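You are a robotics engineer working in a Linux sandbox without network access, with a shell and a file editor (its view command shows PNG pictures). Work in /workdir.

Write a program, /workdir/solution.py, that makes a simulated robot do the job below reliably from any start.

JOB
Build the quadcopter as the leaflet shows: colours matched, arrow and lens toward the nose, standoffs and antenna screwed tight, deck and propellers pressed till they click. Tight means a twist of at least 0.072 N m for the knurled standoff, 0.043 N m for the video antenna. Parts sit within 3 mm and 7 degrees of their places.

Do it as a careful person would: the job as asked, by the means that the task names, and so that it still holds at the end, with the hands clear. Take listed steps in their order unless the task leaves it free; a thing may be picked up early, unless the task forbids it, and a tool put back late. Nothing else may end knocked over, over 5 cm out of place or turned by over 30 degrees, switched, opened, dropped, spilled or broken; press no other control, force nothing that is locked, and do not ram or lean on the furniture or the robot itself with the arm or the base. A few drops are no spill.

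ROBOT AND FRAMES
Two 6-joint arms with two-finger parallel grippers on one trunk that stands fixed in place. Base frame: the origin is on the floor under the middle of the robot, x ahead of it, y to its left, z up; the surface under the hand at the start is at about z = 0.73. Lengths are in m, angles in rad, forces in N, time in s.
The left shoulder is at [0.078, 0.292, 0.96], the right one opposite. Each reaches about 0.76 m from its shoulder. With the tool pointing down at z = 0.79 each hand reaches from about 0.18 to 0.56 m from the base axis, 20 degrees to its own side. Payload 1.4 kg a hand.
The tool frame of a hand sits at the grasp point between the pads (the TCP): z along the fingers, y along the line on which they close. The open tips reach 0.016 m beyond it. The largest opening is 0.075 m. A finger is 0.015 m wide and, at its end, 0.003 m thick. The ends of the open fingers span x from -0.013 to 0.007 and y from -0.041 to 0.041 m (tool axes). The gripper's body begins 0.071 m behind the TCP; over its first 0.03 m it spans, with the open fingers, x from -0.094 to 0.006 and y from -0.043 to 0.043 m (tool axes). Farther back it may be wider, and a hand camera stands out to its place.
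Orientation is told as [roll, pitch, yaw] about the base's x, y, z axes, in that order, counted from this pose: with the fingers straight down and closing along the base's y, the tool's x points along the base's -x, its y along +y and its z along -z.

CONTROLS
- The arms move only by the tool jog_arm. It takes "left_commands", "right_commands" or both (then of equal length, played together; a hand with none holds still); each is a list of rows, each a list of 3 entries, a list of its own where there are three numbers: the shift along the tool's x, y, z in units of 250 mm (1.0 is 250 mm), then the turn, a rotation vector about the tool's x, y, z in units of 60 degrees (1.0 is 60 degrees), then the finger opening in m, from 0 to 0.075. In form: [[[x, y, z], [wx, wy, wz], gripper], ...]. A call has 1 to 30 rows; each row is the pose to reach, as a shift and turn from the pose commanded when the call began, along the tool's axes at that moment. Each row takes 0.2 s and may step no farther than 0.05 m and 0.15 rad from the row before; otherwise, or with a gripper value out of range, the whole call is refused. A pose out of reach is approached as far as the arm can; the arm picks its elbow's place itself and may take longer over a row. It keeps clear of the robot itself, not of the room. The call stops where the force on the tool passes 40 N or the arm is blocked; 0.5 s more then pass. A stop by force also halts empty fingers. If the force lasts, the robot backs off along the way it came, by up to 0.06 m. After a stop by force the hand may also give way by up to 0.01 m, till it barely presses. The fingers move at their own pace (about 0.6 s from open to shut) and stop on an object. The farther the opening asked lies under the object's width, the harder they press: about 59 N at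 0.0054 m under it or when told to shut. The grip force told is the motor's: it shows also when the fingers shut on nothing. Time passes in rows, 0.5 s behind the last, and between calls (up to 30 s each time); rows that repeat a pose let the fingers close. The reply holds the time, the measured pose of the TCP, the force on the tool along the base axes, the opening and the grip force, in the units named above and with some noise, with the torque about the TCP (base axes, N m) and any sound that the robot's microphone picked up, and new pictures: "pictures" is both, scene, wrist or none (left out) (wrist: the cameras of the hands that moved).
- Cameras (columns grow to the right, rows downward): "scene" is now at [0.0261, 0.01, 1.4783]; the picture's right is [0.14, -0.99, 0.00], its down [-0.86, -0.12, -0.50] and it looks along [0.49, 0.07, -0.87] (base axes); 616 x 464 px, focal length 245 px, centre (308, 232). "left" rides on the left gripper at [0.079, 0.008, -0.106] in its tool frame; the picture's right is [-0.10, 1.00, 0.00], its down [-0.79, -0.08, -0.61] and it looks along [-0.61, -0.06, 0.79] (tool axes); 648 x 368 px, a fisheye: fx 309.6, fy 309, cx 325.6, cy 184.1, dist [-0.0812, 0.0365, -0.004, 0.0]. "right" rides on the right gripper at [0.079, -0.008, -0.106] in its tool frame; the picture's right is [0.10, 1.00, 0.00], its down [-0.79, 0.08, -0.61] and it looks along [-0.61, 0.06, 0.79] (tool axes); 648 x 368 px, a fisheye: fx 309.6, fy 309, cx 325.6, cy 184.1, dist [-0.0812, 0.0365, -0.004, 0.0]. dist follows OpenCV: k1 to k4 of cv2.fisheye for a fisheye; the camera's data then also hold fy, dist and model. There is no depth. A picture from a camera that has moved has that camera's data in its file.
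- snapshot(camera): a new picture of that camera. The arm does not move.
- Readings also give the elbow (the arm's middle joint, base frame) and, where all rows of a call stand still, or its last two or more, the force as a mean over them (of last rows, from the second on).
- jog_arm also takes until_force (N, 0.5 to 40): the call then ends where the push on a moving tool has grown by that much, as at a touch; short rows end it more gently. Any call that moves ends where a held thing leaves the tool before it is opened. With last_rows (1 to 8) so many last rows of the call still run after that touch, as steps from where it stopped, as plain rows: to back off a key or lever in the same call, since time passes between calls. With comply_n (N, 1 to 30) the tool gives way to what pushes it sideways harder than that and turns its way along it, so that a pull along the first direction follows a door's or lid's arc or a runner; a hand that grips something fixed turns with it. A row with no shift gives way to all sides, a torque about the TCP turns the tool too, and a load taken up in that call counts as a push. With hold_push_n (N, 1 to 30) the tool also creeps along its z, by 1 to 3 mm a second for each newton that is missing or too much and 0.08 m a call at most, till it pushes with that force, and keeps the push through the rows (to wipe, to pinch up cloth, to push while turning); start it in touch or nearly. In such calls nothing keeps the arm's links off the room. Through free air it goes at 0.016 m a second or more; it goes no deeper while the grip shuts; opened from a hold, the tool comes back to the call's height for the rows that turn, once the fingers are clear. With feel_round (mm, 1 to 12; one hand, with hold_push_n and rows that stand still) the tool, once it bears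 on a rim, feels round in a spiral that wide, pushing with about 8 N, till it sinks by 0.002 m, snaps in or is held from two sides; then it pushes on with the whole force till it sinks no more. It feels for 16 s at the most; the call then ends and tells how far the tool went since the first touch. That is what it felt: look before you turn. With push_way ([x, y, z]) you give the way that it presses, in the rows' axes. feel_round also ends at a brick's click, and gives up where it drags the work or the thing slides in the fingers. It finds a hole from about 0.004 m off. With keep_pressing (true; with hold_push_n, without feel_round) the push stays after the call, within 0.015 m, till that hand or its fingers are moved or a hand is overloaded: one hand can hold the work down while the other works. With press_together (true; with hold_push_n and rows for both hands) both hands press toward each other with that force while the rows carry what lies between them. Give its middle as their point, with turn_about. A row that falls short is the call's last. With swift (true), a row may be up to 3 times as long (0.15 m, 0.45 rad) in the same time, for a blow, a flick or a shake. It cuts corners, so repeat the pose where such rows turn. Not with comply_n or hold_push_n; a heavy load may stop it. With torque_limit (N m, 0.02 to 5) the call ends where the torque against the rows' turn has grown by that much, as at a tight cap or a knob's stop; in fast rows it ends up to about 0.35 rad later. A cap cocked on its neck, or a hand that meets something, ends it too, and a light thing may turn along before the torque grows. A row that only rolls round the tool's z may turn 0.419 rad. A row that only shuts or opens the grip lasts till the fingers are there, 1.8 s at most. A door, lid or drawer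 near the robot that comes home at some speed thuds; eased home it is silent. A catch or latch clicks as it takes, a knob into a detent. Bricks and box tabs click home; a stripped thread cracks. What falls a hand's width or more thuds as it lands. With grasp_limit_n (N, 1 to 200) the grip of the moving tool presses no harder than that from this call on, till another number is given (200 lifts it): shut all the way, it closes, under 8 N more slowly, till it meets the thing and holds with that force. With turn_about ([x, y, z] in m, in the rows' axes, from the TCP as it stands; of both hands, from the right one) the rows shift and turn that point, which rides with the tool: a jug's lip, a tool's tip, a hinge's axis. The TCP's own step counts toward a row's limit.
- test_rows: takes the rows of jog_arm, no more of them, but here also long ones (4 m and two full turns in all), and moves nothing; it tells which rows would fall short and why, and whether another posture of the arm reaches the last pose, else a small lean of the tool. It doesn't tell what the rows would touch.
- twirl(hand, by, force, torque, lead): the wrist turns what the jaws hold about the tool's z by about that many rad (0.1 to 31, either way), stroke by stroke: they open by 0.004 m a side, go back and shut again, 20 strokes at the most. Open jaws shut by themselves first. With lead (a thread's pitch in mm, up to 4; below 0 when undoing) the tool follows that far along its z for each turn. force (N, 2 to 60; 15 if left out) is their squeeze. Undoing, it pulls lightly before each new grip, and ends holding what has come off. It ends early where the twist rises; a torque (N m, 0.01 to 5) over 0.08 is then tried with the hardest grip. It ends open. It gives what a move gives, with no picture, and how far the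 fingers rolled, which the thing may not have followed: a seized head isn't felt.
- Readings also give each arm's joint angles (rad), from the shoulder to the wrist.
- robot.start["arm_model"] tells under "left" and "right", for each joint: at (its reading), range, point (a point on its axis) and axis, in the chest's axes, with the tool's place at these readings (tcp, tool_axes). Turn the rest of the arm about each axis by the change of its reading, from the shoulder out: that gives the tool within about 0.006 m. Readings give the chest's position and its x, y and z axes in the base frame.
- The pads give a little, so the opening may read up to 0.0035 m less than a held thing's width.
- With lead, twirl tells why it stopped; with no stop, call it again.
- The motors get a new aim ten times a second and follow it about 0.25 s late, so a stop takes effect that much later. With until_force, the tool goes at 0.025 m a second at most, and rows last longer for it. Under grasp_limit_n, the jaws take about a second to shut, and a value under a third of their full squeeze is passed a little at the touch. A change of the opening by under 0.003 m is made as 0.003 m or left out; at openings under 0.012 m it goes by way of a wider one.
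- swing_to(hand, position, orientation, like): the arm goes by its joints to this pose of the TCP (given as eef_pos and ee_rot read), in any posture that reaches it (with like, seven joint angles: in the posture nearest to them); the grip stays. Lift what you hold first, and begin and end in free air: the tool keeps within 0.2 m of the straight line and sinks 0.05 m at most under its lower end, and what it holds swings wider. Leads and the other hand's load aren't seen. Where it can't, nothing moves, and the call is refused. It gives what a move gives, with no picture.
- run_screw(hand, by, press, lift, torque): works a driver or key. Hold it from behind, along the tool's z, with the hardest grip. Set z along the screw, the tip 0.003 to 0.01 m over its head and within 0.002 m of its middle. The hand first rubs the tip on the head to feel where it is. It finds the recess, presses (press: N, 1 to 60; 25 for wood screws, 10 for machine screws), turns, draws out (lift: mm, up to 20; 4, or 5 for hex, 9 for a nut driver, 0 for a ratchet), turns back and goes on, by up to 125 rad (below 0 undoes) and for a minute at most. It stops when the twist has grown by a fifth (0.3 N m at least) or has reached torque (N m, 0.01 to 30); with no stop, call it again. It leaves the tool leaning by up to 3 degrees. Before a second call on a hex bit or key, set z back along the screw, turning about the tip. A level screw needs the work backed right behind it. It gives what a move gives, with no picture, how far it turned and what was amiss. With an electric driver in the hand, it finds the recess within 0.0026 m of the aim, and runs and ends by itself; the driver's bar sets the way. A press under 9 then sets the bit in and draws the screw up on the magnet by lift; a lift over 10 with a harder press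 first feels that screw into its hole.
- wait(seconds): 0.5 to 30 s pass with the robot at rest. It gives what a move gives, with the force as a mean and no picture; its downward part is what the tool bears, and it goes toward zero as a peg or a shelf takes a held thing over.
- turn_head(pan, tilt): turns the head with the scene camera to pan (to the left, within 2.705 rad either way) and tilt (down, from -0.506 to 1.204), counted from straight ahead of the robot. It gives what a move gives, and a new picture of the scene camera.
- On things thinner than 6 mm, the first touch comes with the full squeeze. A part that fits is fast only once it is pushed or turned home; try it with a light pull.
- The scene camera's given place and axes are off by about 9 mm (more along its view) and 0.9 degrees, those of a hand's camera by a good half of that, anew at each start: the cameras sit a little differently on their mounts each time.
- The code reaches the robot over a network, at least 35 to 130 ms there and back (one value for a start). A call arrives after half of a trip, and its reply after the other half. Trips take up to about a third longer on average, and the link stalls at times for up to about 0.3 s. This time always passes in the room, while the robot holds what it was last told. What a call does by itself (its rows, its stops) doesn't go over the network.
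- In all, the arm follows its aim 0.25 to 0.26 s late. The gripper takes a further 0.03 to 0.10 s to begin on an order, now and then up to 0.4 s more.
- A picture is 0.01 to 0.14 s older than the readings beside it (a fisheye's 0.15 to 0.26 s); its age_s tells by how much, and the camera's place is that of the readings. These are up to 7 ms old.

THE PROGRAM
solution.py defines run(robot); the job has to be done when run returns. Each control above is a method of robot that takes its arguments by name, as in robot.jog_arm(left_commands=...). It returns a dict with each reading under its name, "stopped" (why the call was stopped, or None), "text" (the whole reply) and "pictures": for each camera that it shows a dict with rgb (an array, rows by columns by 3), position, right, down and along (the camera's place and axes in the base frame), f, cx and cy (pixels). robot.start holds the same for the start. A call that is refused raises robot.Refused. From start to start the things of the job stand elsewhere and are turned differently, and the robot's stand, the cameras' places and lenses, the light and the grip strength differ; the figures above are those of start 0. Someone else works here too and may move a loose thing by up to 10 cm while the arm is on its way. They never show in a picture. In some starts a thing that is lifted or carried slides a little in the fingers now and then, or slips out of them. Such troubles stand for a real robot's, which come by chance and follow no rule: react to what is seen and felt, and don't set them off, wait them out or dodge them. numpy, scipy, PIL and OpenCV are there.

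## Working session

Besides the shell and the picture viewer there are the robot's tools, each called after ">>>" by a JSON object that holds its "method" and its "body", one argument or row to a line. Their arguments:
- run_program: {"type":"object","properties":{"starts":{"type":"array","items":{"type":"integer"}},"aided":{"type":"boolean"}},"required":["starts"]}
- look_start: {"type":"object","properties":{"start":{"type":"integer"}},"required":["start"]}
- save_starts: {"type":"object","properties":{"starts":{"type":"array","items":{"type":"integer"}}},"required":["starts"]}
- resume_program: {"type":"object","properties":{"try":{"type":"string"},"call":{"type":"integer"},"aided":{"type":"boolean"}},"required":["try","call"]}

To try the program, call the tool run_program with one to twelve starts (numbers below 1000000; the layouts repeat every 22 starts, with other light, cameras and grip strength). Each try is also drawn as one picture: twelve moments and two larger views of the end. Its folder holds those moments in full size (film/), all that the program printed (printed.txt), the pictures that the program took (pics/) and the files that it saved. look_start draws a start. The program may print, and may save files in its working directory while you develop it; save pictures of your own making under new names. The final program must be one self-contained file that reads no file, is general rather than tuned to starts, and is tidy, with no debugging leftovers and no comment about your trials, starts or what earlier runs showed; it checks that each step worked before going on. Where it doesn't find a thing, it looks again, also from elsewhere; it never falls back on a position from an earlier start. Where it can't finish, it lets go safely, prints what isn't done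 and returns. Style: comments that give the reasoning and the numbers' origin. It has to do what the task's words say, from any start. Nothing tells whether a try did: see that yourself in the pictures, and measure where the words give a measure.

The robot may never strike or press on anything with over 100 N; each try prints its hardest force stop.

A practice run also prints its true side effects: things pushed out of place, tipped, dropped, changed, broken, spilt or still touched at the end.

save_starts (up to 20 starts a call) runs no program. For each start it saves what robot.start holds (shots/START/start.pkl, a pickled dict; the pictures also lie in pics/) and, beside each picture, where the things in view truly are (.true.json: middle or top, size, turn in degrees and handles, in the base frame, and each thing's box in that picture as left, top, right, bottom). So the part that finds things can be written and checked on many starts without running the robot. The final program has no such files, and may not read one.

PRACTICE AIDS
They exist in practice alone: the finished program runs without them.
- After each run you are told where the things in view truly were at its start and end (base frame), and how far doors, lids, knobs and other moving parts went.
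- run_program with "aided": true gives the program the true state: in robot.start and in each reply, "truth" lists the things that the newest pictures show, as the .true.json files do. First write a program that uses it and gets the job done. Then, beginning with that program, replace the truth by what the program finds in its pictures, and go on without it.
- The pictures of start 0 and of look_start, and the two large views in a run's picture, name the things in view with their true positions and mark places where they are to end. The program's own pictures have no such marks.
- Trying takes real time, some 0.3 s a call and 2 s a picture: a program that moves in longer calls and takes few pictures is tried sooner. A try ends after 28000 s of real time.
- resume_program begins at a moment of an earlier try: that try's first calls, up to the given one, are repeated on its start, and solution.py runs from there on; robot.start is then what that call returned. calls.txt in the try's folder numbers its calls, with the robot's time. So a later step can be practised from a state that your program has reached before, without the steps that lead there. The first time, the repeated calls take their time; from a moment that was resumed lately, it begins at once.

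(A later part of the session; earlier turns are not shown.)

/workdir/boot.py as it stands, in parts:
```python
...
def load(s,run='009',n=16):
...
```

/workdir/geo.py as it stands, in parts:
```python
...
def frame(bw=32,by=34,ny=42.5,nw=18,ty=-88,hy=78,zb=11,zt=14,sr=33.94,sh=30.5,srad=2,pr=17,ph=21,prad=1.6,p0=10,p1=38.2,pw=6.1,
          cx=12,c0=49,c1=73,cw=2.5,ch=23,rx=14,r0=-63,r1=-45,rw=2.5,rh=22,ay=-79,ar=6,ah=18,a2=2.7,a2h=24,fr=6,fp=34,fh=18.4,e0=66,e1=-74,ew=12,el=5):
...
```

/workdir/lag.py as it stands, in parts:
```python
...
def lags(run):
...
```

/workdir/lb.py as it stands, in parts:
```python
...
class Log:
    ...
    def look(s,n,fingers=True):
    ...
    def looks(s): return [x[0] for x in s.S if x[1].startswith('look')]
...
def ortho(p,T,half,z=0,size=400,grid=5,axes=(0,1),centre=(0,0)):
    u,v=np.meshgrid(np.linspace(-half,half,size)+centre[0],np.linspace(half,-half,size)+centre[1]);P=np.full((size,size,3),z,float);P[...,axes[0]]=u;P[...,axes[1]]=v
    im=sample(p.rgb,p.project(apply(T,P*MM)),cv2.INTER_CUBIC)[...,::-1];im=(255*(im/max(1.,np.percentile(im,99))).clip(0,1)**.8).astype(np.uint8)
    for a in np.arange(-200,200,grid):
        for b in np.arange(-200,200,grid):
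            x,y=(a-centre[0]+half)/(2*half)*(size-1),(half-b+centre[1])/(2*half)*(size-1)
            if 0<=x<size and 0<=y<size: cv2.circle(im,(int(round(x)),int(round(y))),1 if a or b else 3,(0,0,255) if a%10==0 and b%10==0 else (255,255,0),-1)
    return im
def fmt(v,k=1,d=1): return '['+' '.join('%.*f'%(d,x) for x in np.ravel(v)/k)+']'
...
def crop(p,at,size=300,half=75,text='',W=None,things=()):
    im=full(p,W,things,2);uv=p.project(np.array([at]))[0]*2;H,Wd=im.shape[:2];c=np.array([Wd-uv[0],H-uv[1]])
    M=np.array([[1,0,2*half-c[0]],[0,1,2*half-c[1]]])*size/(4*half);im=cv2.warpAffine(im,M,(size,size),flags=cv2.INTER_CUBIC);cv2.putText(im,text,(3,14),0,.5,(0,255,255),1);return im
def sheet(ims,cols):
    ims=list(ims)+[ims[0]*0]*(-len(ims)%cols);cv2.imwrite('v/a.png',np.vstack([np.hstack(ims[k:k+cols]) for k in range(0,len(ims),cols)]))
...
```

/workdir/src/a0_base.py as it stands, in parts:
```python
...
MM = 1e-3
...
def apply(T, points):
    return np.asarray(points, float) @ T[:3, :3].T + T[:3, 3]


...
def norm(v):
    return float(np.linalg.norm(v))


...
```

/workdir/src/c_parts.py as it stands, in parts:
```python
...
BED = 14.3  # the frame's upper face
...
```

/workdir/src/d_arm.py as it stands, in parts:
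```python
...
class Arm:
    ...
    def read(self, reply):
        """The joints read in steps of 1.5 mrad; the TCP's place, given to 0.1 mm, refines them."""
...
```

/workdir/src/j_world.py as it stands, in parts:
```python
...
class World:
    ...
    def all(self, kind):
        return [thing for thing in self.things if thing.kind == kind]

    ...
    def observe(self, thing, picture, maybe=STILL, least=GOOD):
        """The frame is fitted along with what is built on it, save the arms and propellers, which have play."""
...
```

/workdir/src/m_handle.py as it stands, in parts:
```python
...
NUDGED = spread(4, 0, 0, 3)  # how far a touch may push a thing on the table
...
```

```bash
cd /workdir && for s in 44 57 46 58 45 49; do awk '/STEP/{k=$4" "$5} /hop/{if($4==0)printf "\n%s %s: ",FILENAME~/x/?"":substr(FILENAME,15,2),k; printf "(%s %s %s) ",$9,$10,$11} /lowered/{printf "low %s ",$4} /sits/{$1=$2=$3="";printf "sits%s",$0}' runs/012_start$s/log.txt; done | tr -d '[]' | sed 's/  */ /g' | cut -c1-200; cat > t5.py <<'E'
exec(open('lag.py').read())
for o in lags('012_start58'):
    if 76<=o['n']<=96: print(o['n'],o['rows'],'step',fmt(o['step'],MM,0),'lag',fmt(o['lag'],MM,0),fmt(o['F']))
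print(o['q'])
E
./py t5.py
```

```text
 red arm: (0.4 0.9 -6.0) low 1.2 sits 0.2 -0.1 0.8-0.2 -0.0 0.2
 red arm: (0.0 -1.2 -0.8) (-0.4 -0.9 -1.0) (-1.1 -0.6 -5.8) low 0.1 sits 0.1 -0.6 2.20.3 -0.0 0.0
 blue arm: (-1.9 -0.7 0.5) (-0.2 -0.6 -5.5) low 1.6 sits -0.1 -0.3 2.3-0.2 0.3 -0.0
 blue arm: (0.4 -0.2 -1.8) (-0.3 0.6 -5.3) low 0.4 sits -0.2 -0.5 0.90.8 0.3 -0.1
 clamp plate: (2.5 -0.7 -0.7) (2.1 -0.0 -0.8) (1.4 -1.2 -0.8) (2.8 -0.4 -0.8) (1.0 -0.3 -2.4) (-0.1 -0.5 -3.6) low 0.7 sits 0.7 0.3 1.1-1.4 -0.0 -0.2
 power board: (0.1 0.1 -5.1) low 0.3 sits -0.3 -0.0 0.81.3 1.0 -0.2
 flight controller: (-1.9 -0.3 0.1) (-0.7 -0.4 -5.1) low -0.1 sits -0.0 0.4 0.30.8 -0.0 0.3
 receiver : (-0.1 0.1 -1.9) (0.3 -1.0 -2.0) (0.4 -1.0 -2.8) low 5.0 
 receiver : (-0.0 -0.6 -2.9) low 4.7 
 receiver : (-0.5 -0.3 -2.9) low 4.7 
 nose camera: (-0.5 0.2 -1.8) (0.2 -0.7 -1.6) (0.8 -1.1 -3.5) low -1.0 sits 0.6 -1.0 -0.9-0.8 -0.4 -0.3
 antenna : (-0.0 -0.5 -2.4) sits 0.4 1.2 5.5-1.8 0.4 -0.3
 red arm: (-0.2 1.2 -5.3) low 0.9 sits -0.5 0.4 0.6-0.0 -0.0 -0.2
 red arm: (0.2 -0.1 -4.0) low 1.7 sits -0.1 -0.6 1.4-0.2 0.6 0.3
 blue arm: (-0.8 0.9 -5.3) low 1.1 sits -0.2 0.2 0.80.7 -0.4 0.4
 blue arm: (-0.6 0.1 -3.7) low -1.1 sits -0.7 2.3 2.1-3.8 -1.8 2.0
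 blue arm: (0.5 -0.1 -5.4) low 0.5 sits -0.4 0.2 2.50.7 0.1 -0.3
 deck : (-2.1 1.7 -7.2) 
 red arm: (-1.8 -0.3 0.1) (-2.9 -1.4 0.2) (-2.5 -1.2 -0.2) (-1.4 -1.0 -0.3) (2.3 2.6 -0.8) (-0.0 0.5 -2.5) low 0.0 sits 0.7 0.7 0.20.1 0.3 0.4
 blue arm: (1.7 1.9 -0.0) (0.7 1.5 -0.4) (-1.0 1.3 -3.9) low 0.1 sits 0.2 1.1 1.4-0.9 0.8 0.6
 blue arm: (-0.9 1.3 -8.0) low 1.1 sits -1.3 0.7 2.80.3 -0.2 -0.3
 receiver : (-1.9 -0.0 -2.1) (-1.3 -0.5 -1.9) 
 nose camera: (0.7 1.3 -1.1) (-0.1 0.3 -4.7) low -0.4 sits 0.3 0.7 -0.7-0.3 0.5 0.1
 antenna : (0.3 0.4 1.8) (0.4 0.5 1.9) (2.0 0.6 1.4) (1.0 -0.2 -2.5) sits -0.5 -1.4 6.20.8 -1.0 -2.0
 blue propeller: (-1.9 3.9 -0.4) (-1.4 3.0 -0.4) (-1.5 3.0 -0.3) (-1.2 0.7 -5.5) 
 red arm: (1.5 1.1 0.6) (-0.1 1.5 0.9) (1.7 0.2 0.8) (2.9 -1.1 0.9) (2.4 -1.9 0.5) (3.0 -1.7 0.3) (1.4 -3.0 0.0) (2.4 -1.9 0.0) (1.7 -1.3 -0.2) (0.9 -0.9 -0.1) (0.9 -2.1 0.0) (0.9 -0.5 0.4) 
 red arm: (-1.0 -0.1 -6.1) low 1.6 sits 0.3 -0.7 1.6-0.4 0.7 -0.2
 red arm: (1.4 -0.4 -0.4) (-0.7 -0.8 -4.7) low 0.9 sits -0.5 -1.6 2.0-0.6 0.5 0.0
 blue arm: (4.2 -2.3 1.2) (2.9 -2.1 0.7) (2.9 -2.6 0.6) (3.4 -2.5 1.0) (3.1 -2.4 0.6) (-0.8 -0.3 -6.5) low 1.1 sits -0.5 0.5 2.7-0.2 0.4 0.4
 blue arm: (-0.6 0.4 -7.2) low 1.6 sits -0.1 0.6 1.10.8 -0.0 0.3
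 clamp plate: (-0.0 0.2 -5.6) low 0.9 sits 0.8 0.5 1.0-0.5 0.9 -0.2
 deck : (0.5 -0.1 -4.7) sits 0.1 1.9 -0.6-1.0 0.3 -0.1
 blue arm: (0.4 0.9 0.3) (-0.9 0.7 -6.6) low 9.8 
 blue arm: (-0.2 2.1 0.4) (-1.5 0.6 -5.8) low 10.7 
 blue arm: (0.8 0.6 -5.3) low 11.2 sits -3.2 2.2 12.4-0.6 0.4 0.1
 clamp plate: (1.2 -1.3 -3.9) low 1.1 sits 0.3 -0.9 1.91.0 1.2 -0.2
 deck : (0.6 -0.2 -4.3) sits 0.3 1.0 1.9-2.7 0.4 -0.6
 battery : (-0.2 0.2 -6.7) low 0.6 sits -0.2 0.1 -0.40.5 1.1 -0.3
 red arm: (0.0 -0.2 -5.4) low 0.9 sits -0.1 0.1 2.00.6 -0.3 -0.2
 red arm: (-0.0 -0.1 -5.0) low 0.8 sits 0.1 0.5 1.00.4 0.3 0.1
 blue arm: (-0.4 -0.9 0.3) (-0.2 -1.3 0.8) 
78 4 step [4 38 27 -79 2 7] lag [7 3 7 -2 -1 5] [2.2 -0.1 3.1]
79 4 step [0 -1 5 -6 -2 -2] lag [7 20 12 -21 -3 3] [1.6 0.6 5.2]
80 2 step [1 -4 1 7 2 4] lag [7 -18 -2 6 -1 4] [1.7 -1.1 -0.8]
81 4 step [3 2 3 -5 3 3] lag [4 22 7 -22 -8 -2] [-0.6 1.2 4.0]
82 2 step [-1 -1 -7 15 -2 0] lag [3 -20 -4 -4 -8 1] [0.4 -0.1 -1.0]
84 4 step [1 1 7 -24 0 -5] lag [0 20 7 -16 -15 -1] [-0.2 -0.2 2.8]
85 2 step [-3 -4 -6 22 -1 0] lag [-2 -19 -4 -5 -14 1] [0.6 -0.3 -2.4]
86 4 step [2 6 2 -24 -2 0] lag [-0 18 12 -17 -14 1] [-0.2 0.8 3.0]
87 2 step [-4 -6 1 12 -3 -0] lag [0 -19 -1 5 -10 1] [1.0 -1.2 -2.3]
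88 4 step [5 5 3 -18 -0 2] lag [3 19 8 -10 -12 -1] [0.4 -1.1 4.2]
89 2 step [-3 -5 -2 20 -1 3] lag [-2 -19 -7 4 -11 -2] [0.8 -0.1 -1.0]
91 4 step [-0 4 4 -25 -0 -2] lag [-3 19 5 -5 -12 -4] [-0.8 -0.1 4.3]
92 2 step [-1 -8 -5 25 -4 -5] lag [3 -16 -7 4 -8 -2] [0.0 -0.6 -2.4]
93 5 step [5 11 1 -18 2 -0] lag [-3 17 9 -11 -7 1] [-0.8 1.5 4.3]
94 2 step [-3 -4 -1 17 -0 4] lag [-4 -22 -7 5 -4 -3] [-0.8 1.0 -0.9]
95 4 step [0 3 4 -21 2 0] lag [-5 17 6 -6 -7 -6] [-1.8 1.3 2.6]
96 2 step [-0 -11 -5 26 -2 -0] lag [-5 -16 -5 1 -10 -6] [0.8 -0.5 -0.7]
[ 1.23  0.88  1.53  0.74  2.18 -1.66]
```

```bash
cd /workdir && cat > t5.py <<'E'
exec(open('lb.py').read())
ims=[]
for run,a,b in (('012_44',263,345),('012_46',253,282)):
    L=Log(run)
    for n in [x for x in L.looks() if a<=x<=b]:
        W,h,p=L.look(n);t=W.all('receiver')[0]
        if norm(t.middle-p.eye)>.2: continue
        f=W.observe(t,p,NUDGED,.3);g=W.observe(W.frame,p,NUDGED);ims.append(crop(p,t.middle,300,42,run+' %d q%.2f %.2f'%(n,f.quality,g.quality),W,[t,W.frame]))
sheet(ims[:20],5)
E
./py t5.py; grep -h -A8 '"radio receiver"' shots/0/pics/*left.true.json | tr -d ' \n' | cut -c1-400
```

```text
{"time_s":0.0,"things":[{"name":"quadcopterframe","centre":[0.419,0.08,0.745],"size":[0.064,0.166,0.031],"yaw":-93.0,"tilt":0,"foot_top_z":[0.73,0.761],"box":[242,78,295,180]},{"name":"redmotorarm","centre":[0.675,0.516,0.748],"size":[0.131,0.029,0.048],"yaw":172.0,"tilt":8,"foot_top_z":[0.715,0.781],"box":[495,194,523,228]},{"name":"bluemotorarm","centre":[0.35,0.376,0.748],"size":[0.131,0.029,0.
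```

View /workdir/v/a.png

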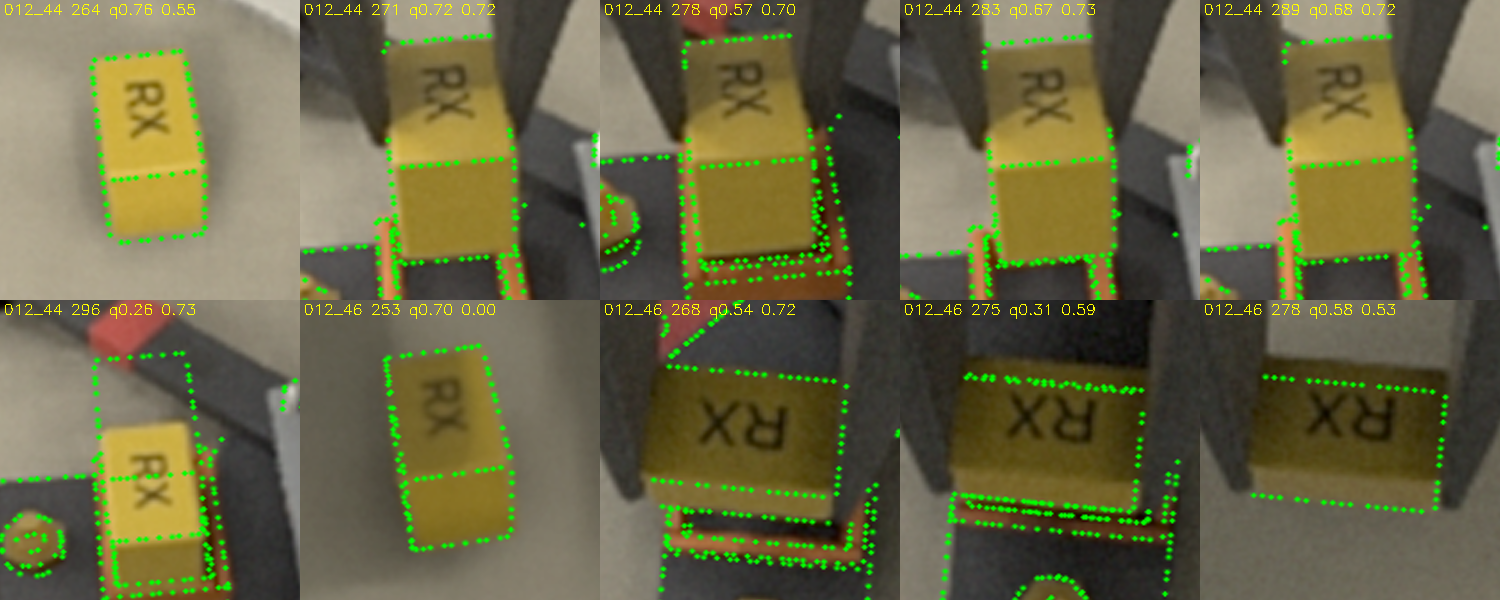

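```bash
cd /workdir && ./py - <<'E'
import json,glob,collections
S=collections.defaultdict(set)
for f in glob.glob('shots/*/pics/*.true.json'):
    for t in json.load(open(f))['things']: S[t['name']].add(tuple(t['size']))
for k,v in S.items(): print(k,v)
E
cat src/aa_paint.py src/b_solid.py src/f_see.py
```

```text
quadcopter frame {(0.064, 0.166, 0.031)}
red motor arm {(0.131, 0.029, 0.048)}
blue motor arm {(0.131, 0.029, 0.048)}
arm clamp plate {(0.058, 0.058, 0.026)}
green power board {(0.036, 0.036, 0.009)}
flight controller {(0.036, 0.036, 0.012)}
nose camera {(0.022, 0.033, 0.023)}
radio receiver {(0.026, 0.016, 0.019)}
small flight battery {(0.03, 0.06, 0.027)}
red propeller {(0.124, 0.016, 0.018)}
blue propeller {(0.124, 0.016, 0.018)}
knurled standoff {(0.012, 0.012, 0.036)}


# ---------------------------------------------------------------------------
# Colours relative to the table's: log brightness of upper and of side faces and
# its spread; hue as red - green and green - blue, and its spread along and across.
# ---------------------------------------------------------------------------

PAINTS = {
    "table": (0.05, -0.25, 0.10, 0.000, 0.000, 0.020, 0.020),
    "black": (-0.86, -1.06, 0.21, -0.020, -0.090, 0.045, 0.030),
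    "orange": (-0.35, -0.66, 0.22, 0.470, 0.280, 0.130, 0.035),
    "red": (-0.47, -0.80, 0.22, 0.660, -0.005, 0.180, 0.035),
    "blue": (-0.33, -0.67, 0.20, -0.220, -0.590, 0.140, 0.030),
    "steel": (-0.05, -0.30, 0.35, -0.020, -0.090, 0.070, 0.090),
    "brass": (-0.20, -0.40, 0.22, 0.170, 0.420, 0.090, 0.020),
    "grey": (-0.02, -0.25, 0.11, -0.050, -0.116, 0.022, 0.012),
    "green": (-0.62, -0.75, 0.18, -0.360, 0.200, 0.110, 0.050),
    "purple": (-0.29, -0.60, 0.17, 0.105, -0.560, 0.140, 0.022),
    "white": (0.36, -0.10, 0.13, -0.032, -0.078, 0.020, 0.012),
    "yellow": (-0.10, -0.35, 0.18, 0.150, 0.550, 0.100, 0.020),
    "teal": (-0.29, -0.45, 0.18, -0.460, 0.035, 0.110, 0.030),
    "hole": (-1.00, -1.50, 0.30, -0.010, -0.030, 0.050, 0.035),
    "finger": (-0.85, -1.05, 0.28, -0.025, -0.070, 0.040, 0.020),
    "slate": (-0.50, -0.74, 0.22, -0.050, 0.010, 0.060, 0.050),
    "chip": (-0.98, -1.00, 0.20, -0.250, 0.090, 0.120, 0.040),
    "pad": (-0.30, -0.40, 0.18, -0.010, 0.310, 0.070, 0.080),
    "pack": (-0.52, -0.88, 0.14, -0.023, -0.065, 0.036, 0.016),
    "print": (0.32, 0.05, 0.18, -0.026, -0.048, 0.022, 0.012),
    "label": (0.48, 0.20, 0.16, -0.034, -0.125, 0.050, 0.025),
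}
PAINT_NO = {name: i for i, name in enumerate(PAINTS)}


# ---------------------------------------------------------------------------
# Shapes: unions of convex solids, given in mm, that rays can be cast at.
# ---------------------------------------------------------------------------

def prism(outline, z0, z1, paint):
    return np.array([(x, y, z) for z in (z0, z1) for x, y in outline], float), paint


def box(x0, x1, y0, y1, z0, z1, paint):
    return prism([(x0, y0), (x1, y0), (x1, y1), (x0, y1)], z0, z1, paint)


def lathe(x, y, profile, paint, n=16):
    """An upright round solid from (radius, z) pairs, as wide on average as the true circle."""
    a = (np.arange(n) + 0.5) * 2 * np.pi / n
    k = np.pi / n / np.sin(np.pi / n)
    return np.array([(x + k * r * np.cos(t), y + k * r * np.sin(t), z) for r, z in profile for t in a]), paint


def rod(x, y, r, z0, z1, paint, n=16):
    return lathe(x, y, [(r, z0), (r, z1)], paint, n)


def turned(solid, R, shift=(0, 0, 0)):
    return solid[0] @ R.T + shift, solid[1]


def fence(x, y0, y1, wall, z0, z1, paint):
    """Four walls round the floor from -x to x and from y0 to y1."""
    return [box(-x - wall, -x, y0 - wall, y1 + wall, z0, z1, paint),
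            box(x, x + wall, y0 - wall, y1 + wall, z0, z1, paint),
            box(-x, x, y0 - wall, y0, z0, z1, paint), box(-x, x, y1, y1 + wall, z0, z1, paint)]


class Shape:
    """Planes for ray casting, and points along the edges for fitting to pictures."""

    def __init__(self, solids, spacing=1.2):
        self.solids = solids
        faces, ends, sides, part, first = [], [], [], [], 0
        for points, _ in solids:
            hull = ConvexHull(points)
            eq = hull.equations
            face = (np.abs(eq[:, None] - eq[None]).max(axis=2) < 1e-5).argmax(axis=1)
            faces.append(eq[np.unique(face)] * [1, 1, 1, MM])
            for i, others in enumerate(hull.neighbors):
                for k, j in enumerate(others):
                    if i < j and face[i] != face[j]:
                        a, b = np.delete(hull.simplices[i], k)
                        n = int(np.ceil(norm(points[a] - points[b]) / spacing - 0.2))
                        ends += [(first + a, first + b)] * n
                        sides += [(eq[i, :3], eq[j, :3])] * n
                        part += list((np.arange(n) + 0.5) / max(n, 1))
            first += len(points)
        self.corners = np.vstack([p for p, _ in solids]) * MM
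        self.ends, self.part, self.sides = np.array(ends), np.array(part)[:, None], np.array(sides)
        # Any share of the points, taken by rank, lies evenly along the edges.
        self.spacing, self.rank = spacing * MM, np.arange(len(ends)) * 0.618034 % 1
        a, b = self.corners[self.ends[:, 0]], self.corners[self.ends[:, 1]]
        self.points, self.tangents = a + (b - a) * self.part, unit(b - a)
        self.sharp = (self.sides[:, 0] * self.sides[:, 1]).sum(axis=1) < np.cos(50 * DEG)
        self.faces = faces
        owner = np.repeat(np.arange(len(solids)), [len(p) for p, _ in solids])
        self.hulls = [np.vstack([self.corners[owner == k], self.points[(owner[self.ends[:, 0]] == k) & (self.rank < 0.06)]])
                      for k in range(len(solids))]
        self.paint = np.array([PAINT_NO[c] for _, c in solids])
        self.middles = np.array([(p.min(axis=0) + p.max(axis=0)) / 2 for p, _ in solids]) * MM
        self.radii = np.array([np.linalg.norm(p * MM - m, axis=1).max() for (p, _), m in zip(solids, self.middles)])
        self.low, self.high = self.corners.min(axis=0), self.corners.max(axis=0)
        self.middle = (self.low + self.high) / 2
        self.radius = np.linalg.norm(self.corners - self.middle, axis=1).max()

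    def cast(self, origin, rays, depth, paint, normal, R):
        """Enters the hits that are nearer than depth; R turns the normals into the caller's axes."""
        to = self.middles - origin
        along = rays @ to.T
        near = (along ** 2 > (to ** 2).sum(axis=1) - self.radii ** 2) & (along > -self.radii)
        for k in np.flatnonzero(near.any(axis=0)):
            i = np.flatnonzero(near[:, k])
            planes = self.faces[k]
            slope = rays[i] @ planes[:, :3].T
            t = -(planes[:, :3] @ origin + planes[:, 3]) / np.where(slope == 0, 1e-12, slope)
            enter = np.where(slope < 0, t, -np.inf)
            face = enter.argmax(axis=1)
            enter = enter.max(axis=1)
            hit = (enter < np.where(slope < 0, np.inf, t).min(axis=1)) & (enter > 0) & (enter < depth[i])
            i = i[hit]
            depth[i], paint[i], normal[i] = enter[hit], self.paint[k], planes[face[hit], :3] @ R.T


def cast(things, origin, rays):
    """Depth, paint and normal of what the rays hit first among things, a list of (shape, pose)."""
    depth, paint, normal = np.full(len(rays), 9.0), np.zeros(len(rays), int), np.zeros((len(rays), 3))
    for shape, T in things:
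        to = apply(T, shape.middle) - origin
        if ((rays @ to) ** 2 > to @ to - shape.radius ** 2).any():
            shape.cast(apply(inv(T), origin), rays @ T[:3, :3], depth, paint, normal, T[:3, :3])
    return depth, paint, normal


# ---------------------------------------------------------------------------
# Pictures, and fitting a shape's edges to them.
# ---------------------------------------------------------------------------

TONES = np.array(list(PAINTS.values()))
GOOD, FAIR = 0.5, 0.42  # a fit's quality; true fits come to 0.6 to 0.9, false ones mostly under 0.4
SHARPEN_HUE = np.array([1, 2, 2], np.float32)  # hue tells things apart better than brightness: shadows lack it


class Lens:
    """A fisheye after OpenCV's model."""

    def __init__(self, data):
        self.f, self.centre, self.k = np.array([data["f"], data["fy"]]), np.array([data["cx"], data["cy"]]), data["dist"]
        self.rows, self.columns = data["rgb"].shape[:2]
        self.grid = np.stack(np.meshgrid(np.arange(2, self.columns, 4), np.arange(2, self.rows, 4)), axis=-1) - 0.5
        flat = (self.grid - self.centre) / self.f
        angles = np.linspace(0, 1.5, 200)
        off = np.interp(np.linalg.norm(flat, axis=2), self.bent(angles), angles)[..., None]
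        self.rays = np.concatenate([unit(flat) * np.sin(off), np.cos(off)], axis=2)

    def bent(self, t):
        return t * (1 + t * t * (self.k[0] + t * t * (self.k[1] + t * t * self.k[2])))

    def project(self, P):
        r = np.hypot(P[..., 0], P[..., 1]) + 1e-12
        scale = self.bent(np.minimum(np.arctan2(r, P[..., 2]), 1.5)) / r
        return np.stack([P[..., k] * scale * float(self.f[k]) + float(self.centre[k]) for k in (0, 1)], axis=-1)

    def shows(self, uv):
        """Some lenses draw a dark circle just beyond 305 px."""
        u, v = uv[..., 0] - float(self.centre[0]), uv[..., 1] - float(self.centre[1])
        return (np.abs(uv[..., 1] - self.rows / 2) < self.rows / 2 - 3) & (u * u + v * v < 305 ** 2)


def sample(image, uv, how=cv2.INTER_LINEAR):
    uv = uv.astype(np.float32)
    return cv2.remap(image, uv[..., 0], uv[..., 1], how, borderMode=cv2.BORDER_REPLICATE)


def opponent(rgb):
    return cv2.transform(rgb, np.array([[1 / 3, 1 / 3, 1 / 3], [1, -1, 0], [0, 1, -1]], np.float32))


class Picture:
    """A hand camera's picture, with its colours relative to the table's around each pixel."""

    def __init__(self, hand, data):
        self.hand, self.q, self.gap = hand, hand.q, hand.gap
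        self.rgb, self.lens = data["rgb"], Lens(data)
        self.small = cv2.resize(self.rgb.astype(np.float32), self.lens.grid.shape[1::-1], interpolation=cv2.INTER_AREA) + 1
        self.masks, self.beside = {}, []
        self.recall()

    def recall(self):
        """Sets the belief's hand where it was for this picture."""
        self.hand.stand(self.q, self.gap)
        self.camera = self.hand.camera.pose
        self.eye, self.back = self.camera[:3, 3], inv(self.camera)

    def project(self, points):
        return self.lens.project(apply(self.back, points))

    def covered(self, pieces):
        """Where these pieces are in the picture."""
        mask = np.zeros(self.rgb.shape[:2], np.uint8)
        for shape, T in pieces:
            for hull in shape.hulls:
                P = apply(self.back @ T, hull)
                P = P[P[:, 2] > 0.3 * np.linalg.norm(P, axis=1)]
                if len(P) > 2:
                    cv2.fillConvexPoly(mask, cv2.convexHull(np.rint(self.lens.project(P)).astype(np.int32)), 1)
        return mask

    def free(self):
        """Where the hands hide nothing."""
        if "free" not in self.masks:
            self.masks["free"] = 1 - cv2.dilate(self.covered(self.hand.pieces() + self.beside), np.ones((7, 7), np.uint8))
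        return self.masks["free"]

    def bare(self, near, far, wide):
        """Which cells of the small picture look past the hand at that part of the table."""
        rays = self.lens.rays @ self.camera[:3, :3].T
        at = self.eye + rays * ((self.eye[2] - TABLE) / np.maximum(-rays[..., 2:], 1e-3))
        hand = cv2.dilate(self.covered(self.hand.pieces())[2::4, 2::4], np.ones((3, 3), np.uint8))
        return (hand == 0) & self.lens.shows(self.lens.grid) & (at[..., 0] > near) & (at[..., 0] < far) & (np.abs(at[..., 1]) < wide)

    def develop(self):
        """Evens out colour cast, exposure and soft shadows by the pixels of the table's hue."""
        small = opponent(self.small / self.hand.white)
        level = np.log(small[..., 0])
        weight = self.bare(0.15, 0.95, 0.6) * np.exp(-(np.hypot(small[..., 1], small[..., 2]) / small[..., 0] / 0.045) ** 2) + 1e-6
        order = np.argsort(level, axis=None)
        field = level.flat[order[np.searchsorted(np.cumsum(weight.flat[order]), weight.sum() / 2)]]
        for reach, tolerance in ((14, 0.45), (5, 0.25)):
            w = weight * np.exp(-((level - field) / tolerance) ** 2 / 2)
            field = field + cv2.GaussianBlur(w * (level - field), (0, 0), reach) / (cv2.GaussianBlur(w, (0, 0), reach) + 0.02)
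        field = cv2.resize(np.exp(field).astype(np.float32), self.rgb.shape[1::-1])
        colour = opponent(self.rgb / self.hand.white / field[..., None])
        self.colour = np.dstack([cv2.GaussianBlur(colour[..., 0], (0, 0), 0.6), cv2.GaussianBlur(colour[..., 1:], (0, 0), 0.9)])
        self.level = np.log(self.colour[..., 0] + 0.05)
        self.hue = self.colour[..., 1:] / (self.colour[..., :1] + 0.25)
        self.bare_odds = self.density(0)
        return self

    def density(self, paint):
        top, side, sd, a, b, along, across = TONES[paint].astype(np.float32)
        turn = np.arctan2(b, a)
        off = cv2.transform(self.hue, np.c_[rot_z(-turn)[:2, :2], [-np.hypot(a, b), 0]] / [[along], [across]])
        light = (self.level - np.clip(self.level, min(top, side), max(top, side))) / sd
        return (1 + (light ** 2 + off[..., 0] ** 2 + off[..., 1] ** 2) / 8) ** -5.5 / ((sd + abs(top - side) / 2.5) * along * across)

    def likeness(self, paint):
        """How surely each pixel has that paint rather than the table's or some other, from 0 to 1."""
        if paint not in self.masks:
            odds = self.density(paint)
            self.masks[paint] = odds / (odds + (2 * self.bare_odds if paint else 0) + 6)
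        return self.masks[paint]


def tone(paint, normal):
    """The colour expected of a face, and its spread."""
    top, side, sd, a, b, along, across = TONES[paint].T
    level = np.exp(np.where(paint == 0, top, side + (top - side) * np.clip(normal[:, 2], 0, 1)))
    return np.c_[level - 0.05, a * (level + 0.2), b * (level + 0.2)], np.c_[sd * level, along * (level + 0.2), along * (level + 0.2)]


def clearness(step):
    """How well a step in colour of that size stands out from the grain."""
    return step ** 2 / (step ** 2 + 0.09 ** 2)


class Outline:
    """The edges of some pieces that a picture should show, as points about 3 px apart."""

    def __init__(self, picture, pieces, others, apart=3.0):
        f = picture.lens.f[0]
        points, normals = [], []
        for shape, T in pieces:
            P = apply(T, shape.points)
            distance = np.linalg.norm(P - picture.eye, axis=1)
            ray = (P - picture.eye) / distance[:, None]
            facing = np.einsum("nkj,nj->nk", shape.sides, ray @ T[:3, :3]) < 0
            across = np.cross(ray, shape.tangents @ T[:3, :3].T)
            length = np.linalg.norm(across, axis=1)
            keep = ((facing[:, 0] != facing[:, 1]) | (shape.sharp & facing[:, 0])) & (length > 0.25)
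            keep &= shape.rank < shape.spacing * length * f / distance / apart
            points.append(P[keep])
            normals.append(across[keep] / length[keep, None])
        P, across = np.vstack(points), np.vstack(normals)
        keep = picture.lens.shows(picture.project(P))
        P, across = P[keep], across[keep]
        distance = np.linalg.norm(P - picture.eye, axis=1)
        ray = (P - picture.eye) / distance[:, None]
        # Rays to either side tell which paints meet at each point, and whether it is hidden.
        self.steps = np.array([0, -0.9, 0.9, -2.5, 2.5])
        rays = unit(ray + across * self.steps[:, None, None] / f).reshape(-1, 3)
        own = cast(pieces, picture.eye, rays)
        rest = cast(others, picture.eye, rays)
        mine = own[0] < rest[0]
        depth, paint = (np.where(mine, a, b).reshape(5, -1) for a, b in zip(own[:2], rest[:2]))
        normal = np.where(mine[:, None], own[2], rest[2]).reshape(5, -1, 3)
        differ = (paint[1] != paint[2]) | (((normal[1] * normal[2]).sum(axis=1) < 0.7) & (paint[1] != PAINT_NO["finger"]))
        keep = (depth[0] > distance - 0.0004) & differ & mine.reshape(5, -1)[1:3].any(axis=0)
        self.points, self.paint, self.mine = P[keep], paint[:, keep], mine.reshape(5, -1)[:, keep]
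        self.gain = across[keep] * f / distance[keep, None]
        self.uv = picture.project(self.points)
        self.way = picture.project(self.points + across[keep] * distance[keep, None] / f) - self.uv
        (a, da), (b, db) = tone(paint[1, keep], normal[1, keep]), tone(paint[2, keep], normal[2, keep])
        self.contrast, self.doubt = b - a, np.hypot(da, db) + 0.02

    def __len__(self):
        return len(self.points)

    def slopes(self, centre):
        """Pixels across each edge for a small motion told at centre."""
        return np.c_[self.gain, np.cross(self.points - centre, self.gain)]

    def scan(self, picture, reach):
        """Looks along each point's normal for steps in colour of the kind expected there."""
        offsets = np.arange(-reach - 1, reach + 1.01, 0.5)
        colour = sample(picture.colour, self.uv[:, None] + self.way[:, None] * offsets[:, None], cv2.INTER_CUBIC)
        step = colour[:, 4:] - colour[:, :-4]
        size = np.linalg.norm(step * SHARPEN_HUE, axis=2)
        seen, due = step / self.doubt[:, None], (self.contrast / self.doubt)[:, None]
        share = np.clip((seen * due).sum(axis=2) / ((due * due).sum(axis=2) + 1e-6), 0.3, 1.1)
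        odd = ((seen - share[..., None] * due) ** 2).sum(axis=2) / share ** 2
        low, mid, high = size[:, :-2], size[:, 1:-1], size[:, 2:]
        self.offsets = offsets[3:-3] + np.clip(0.25 * (low - high) / np.minimum(low - 2 * mid + high, -1e-6), -0.25, 0.25)
        self.worth = ((mid >= low) & (mid > high)) * clearness(mid) * (0.05 + 0.95 / (1 + (odd[:, 1:-1] / 6) ** 2))
        self.brighter = np.sign(step[:, 1:-1, 0])

    def nearest(self, expected, sigma):
        """The best step near the expected offsets: where it is, its weight, and on which side it is brighter."""
        worth = self.worth * np.exp(-0.5 * ((self.offsets - expected[:, None]) / sigma) ** 2)
        best = np.arange(len(self)), worth.argmax(axis=1)
        return self.offsets[best], worth[best], self.brighter[best]

    def agreement(self, picture, shifts):
        """How well the paints beside the edges agree with the picture, for each shift in pixels."""
        score, total = np.zeros(len(shifts)), 1e-9
        for own in (True, False):
            for paint in np.unique(self.paint[3:][self.mine[3:] == own]):
                k, i = np.nonzero((self.paint[3:] == paint) & (self.mine[3:] == own))
                uv = (self.uv[i] + self.way[i] * self.steps[3 + k, None])[::len(i) // 80 + 1]
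                weight = np.sqrt(len(i)) * (1 if own else 0.6)
                score += weight * sample(picture.likeness(paint), uv + shifts[:, None]).mean(axis=1)
                total += weight
        return score / total


class Fit:
    """The pose of a rigid set of pieces in one picture, sought from T within the covariance S."""

    def __init__(self, picture, pieces, others, T, S):
        self.quality = self.support = self.paints = 0.0
        self.count, self.pose, self.shifted = 0, T, False
        local = [(shape, inv(T) @ where) for shape, where in pieces]

        def outline(apart=3.0):
            return Outline(picture, [(shape, self.pose @ where) for shape, where in local], others, apart)

        edges = outline()
        if len(edges) < 10:
            return
        J = edges.slopes(T[:3, 3])
        doubt = np.sqrt(np.percentile(((J @ S) * J).sum(axis=1), 80))
        if doubt > 1.5:
            self.pose = self.slid(picture, edges, S)
        prior = np.linalg.inv(S + spread(0.2, 0.2, 0.2, 0.2))
        rounds = [(4, 3, 2.2), (2.2, 1.6, 1.2)] if doubt > 1.5 else [(2.2, 1.6, 1.2)]
        for sigmas in rounds + [(1.2, 0.9, 0.8, 0.8)]:
            edges = outline()
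            if len(edges) < 10:
                return
            edges.scan(picture, int(2 * sigmas[0] + 2))
            J, before, x = edges.slopes(self.pose[:3, 3]), step_between(T, self.pose), np.zeros(6)
            for sigma in sigmas:
                offset, weight, brighter = edges.nearest(J @ x, sigma)
                # Blur in a picture with gamma moves all edges a little toward their dark or bright side.
                K = np.c_[J, brighter]
                A, b = (K.T * weight) @ K / (0.7 * sigma) ** 2, (K.T * weight) @ offset / (0.7 * sigma) ** 2
                A[6, 6] += 1 / 0.2 ** 2
                self.bias = b[6] / A[6, 6]
                A, b = A[:6, :6] - np.outer(A[:6, 6], A[:6, 6]) / A[6, 6], b[:6] - A[:6, 6] * b[6] / A[6, 6]
                x = np.linalg.solve(A + prior, b - prior @ before)
            self.pose = moved(self.pose, x)
        self.information, self.pull = A, b + A @ before
        self.count, self.edges = len(edges), edges
        due = clearness(0.7 * np.linalg.norm(edges.contrast * SHARPEN_HUE, axis=1))
        self.support = float(np.minimum(edges.nearest(J @ x, 1.0)[1], due) @ due / (due @ due))
        self.paints = float(edges.agreement(picture, np.zeros((1, 2)))[0])
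        self.quality = np.sqrt(self.support * self.paints)

    def slid(self, picture, edges, S):
        """The pose after the likeliest shift across the line of sight."""
        middle = edges.points.mean(axis=0)
        flow = (picture.project(middle + np.eye(3) * 1e-4) - picture.project(middle)).T @ lever(middle - self.pose[:3, 3])[:3] / 1e-4
        C = flow @ S @ flow.T
        reach = min(3 * np.sqrt(C.diagonal().max()), 60)
        shifts = np.stack(np.meshgrid(*[np.linspace(-reach, reach, 2 * int(reach / 2.5) + 3)] * 2), axis=-1).reshape(-1, 2)
        cost = ((shifts @ np.linalg.inv(C)) * shifts).sum(axis=1)
        shifts, cost = shifts[cost < 11], cost[cost < 11]
        best = shifts[np.argmax(edges.agreement(picture, shifts) - 0.006 * cost)]
        return moved(self.pose, S @ flow.T @ np.linalg.solve(C, best))
```

```bash
cd /workdir && cat > t5.py <<'E'
exec(open('lb.py').read())
ims=[]
for run,ns in (('012_44',(264,271,278,296,305,308,311,456)),('012_46',(268,278))):
    L=Log(run)
    for n in ns:
        W,h,p=L.look(n);t=W.all('receiver')[0]
        ims.append(crop(p,t.middle,300,38*.13/norm(t.middle-p.eye),run+' %d'%(n)))
L=Log('012_46')
for n in (253,287,288,289,300,303):
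    W,h,p=L.look(n);at=apply(W.frame.pose,np.array([0,-54,18])*MM);ims.append(crop(p,at,300,40*.13/norm(at-p.eye),'%d'%(n),W,[W.frame] if n==0 else []))
for n in (314,320,326,329,331):
    W,h,p=L.look(n);W.observe(W.frame,p,NUDGED);ims.append(ortho(p,W.frame.pose,20,BED+8,300,2,(0,1),(0,-54)))
sheet(ims[:10]+ims[16:],5)
E
./py t5.py
```

```text
(no output)
```

View /workdir/v/a.png

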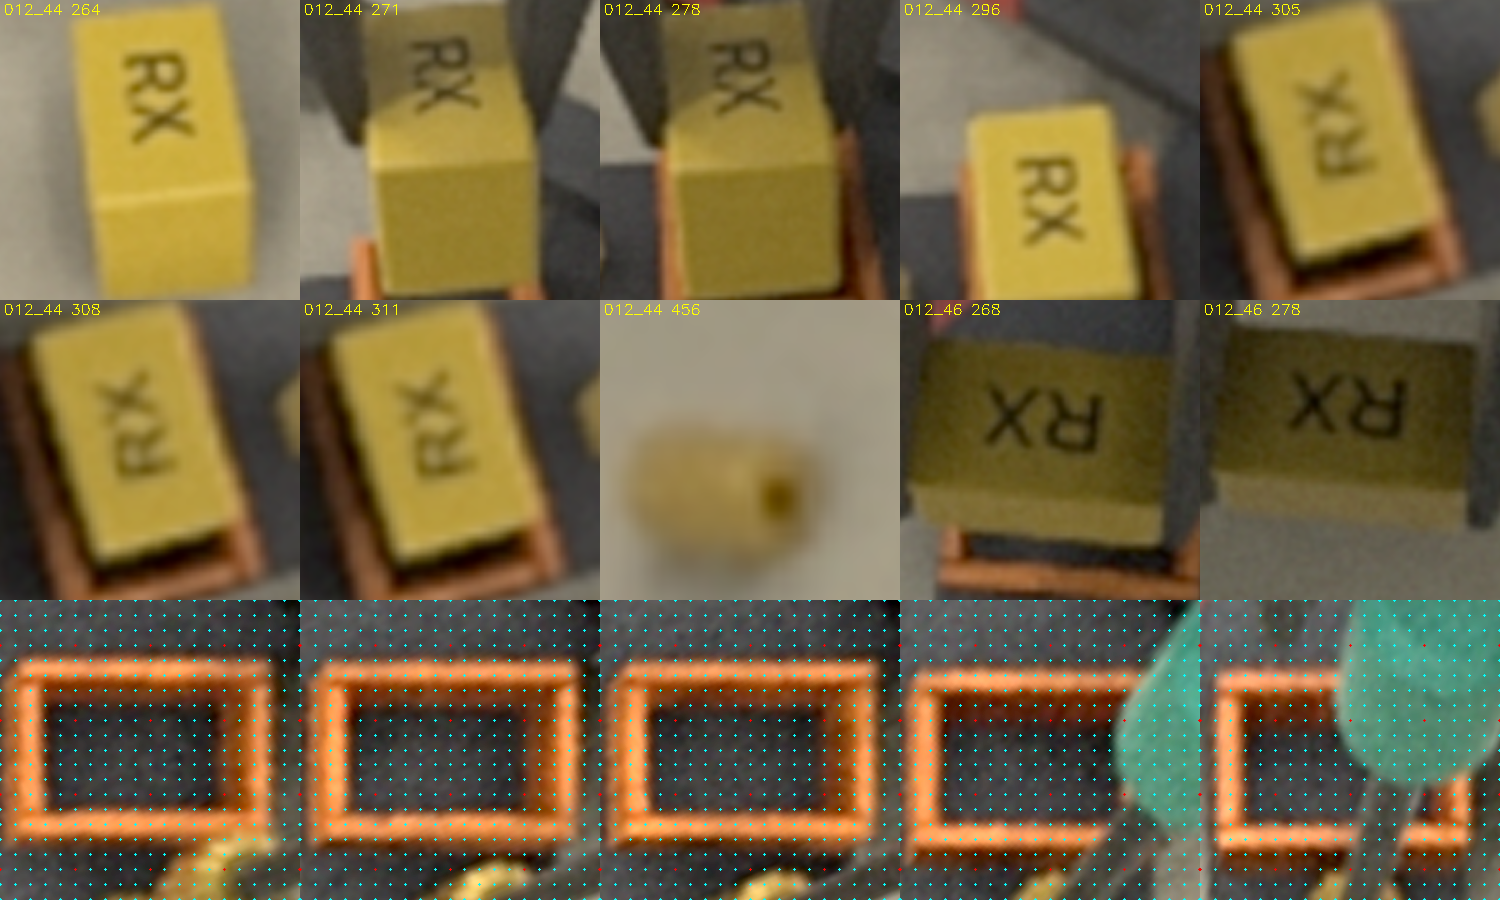

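```bash
cd /workdir && cat > t5.py <<'E'
exec(open('lb.py').read())
ims=[]
for run,ns in (('012_49',(79,101,120,123)),('012_58',(282,)),('012_46',(386,))):
    L=Log(run)
    for n in ns:
        W,h,p=L.look(n);t=W.frame;f=W.observe(t,p,NUDGED,.3)
        ims.append(crop(p,t.middle,500,110*.15/norm(t.middle-p.eye),run+' %d s%.2f p%.2f'%(n,f.support,f.paints),W,[t]))
sheet(ims,3)
E
./py t5.py; ./lg 012_49 80 92 | grep -v "look"
```

```text
80 fit frame q0.71 n514 [-0.6 0.4 -0.6][-0.1 -0.1 0.0]
80 fit red arm q0.71 n353 [0.5 0.3 -1.1][-0.3 0.4 -0.2]
80 sits [0.1 0.5 1.0][0.4 0.3 0.1]
80 fit red arm q0.71 n351 [-0.4 0.6 -0.1][0.1 0.2 0.1]
80 STEP blue arm
80 plan blue arm [550 32 748] right lean 37 cost 5.5 to 0 [341 -10 730] pad [62.8 0.0 20.6]
83 fit blue arm q0.68 n288 [-2.3 3.1 -1.6][-0.1 -0.1 0.0]
87 picked, gap 14.9 of 15.9
88 TROUBLE a pose was out of reach
88 STEP blue arm
92 plan blue arm [502 143 748] left lean 7 cost 3.2 to 0 [341 -10 730] pad [65.9 0.0 20.6]
```

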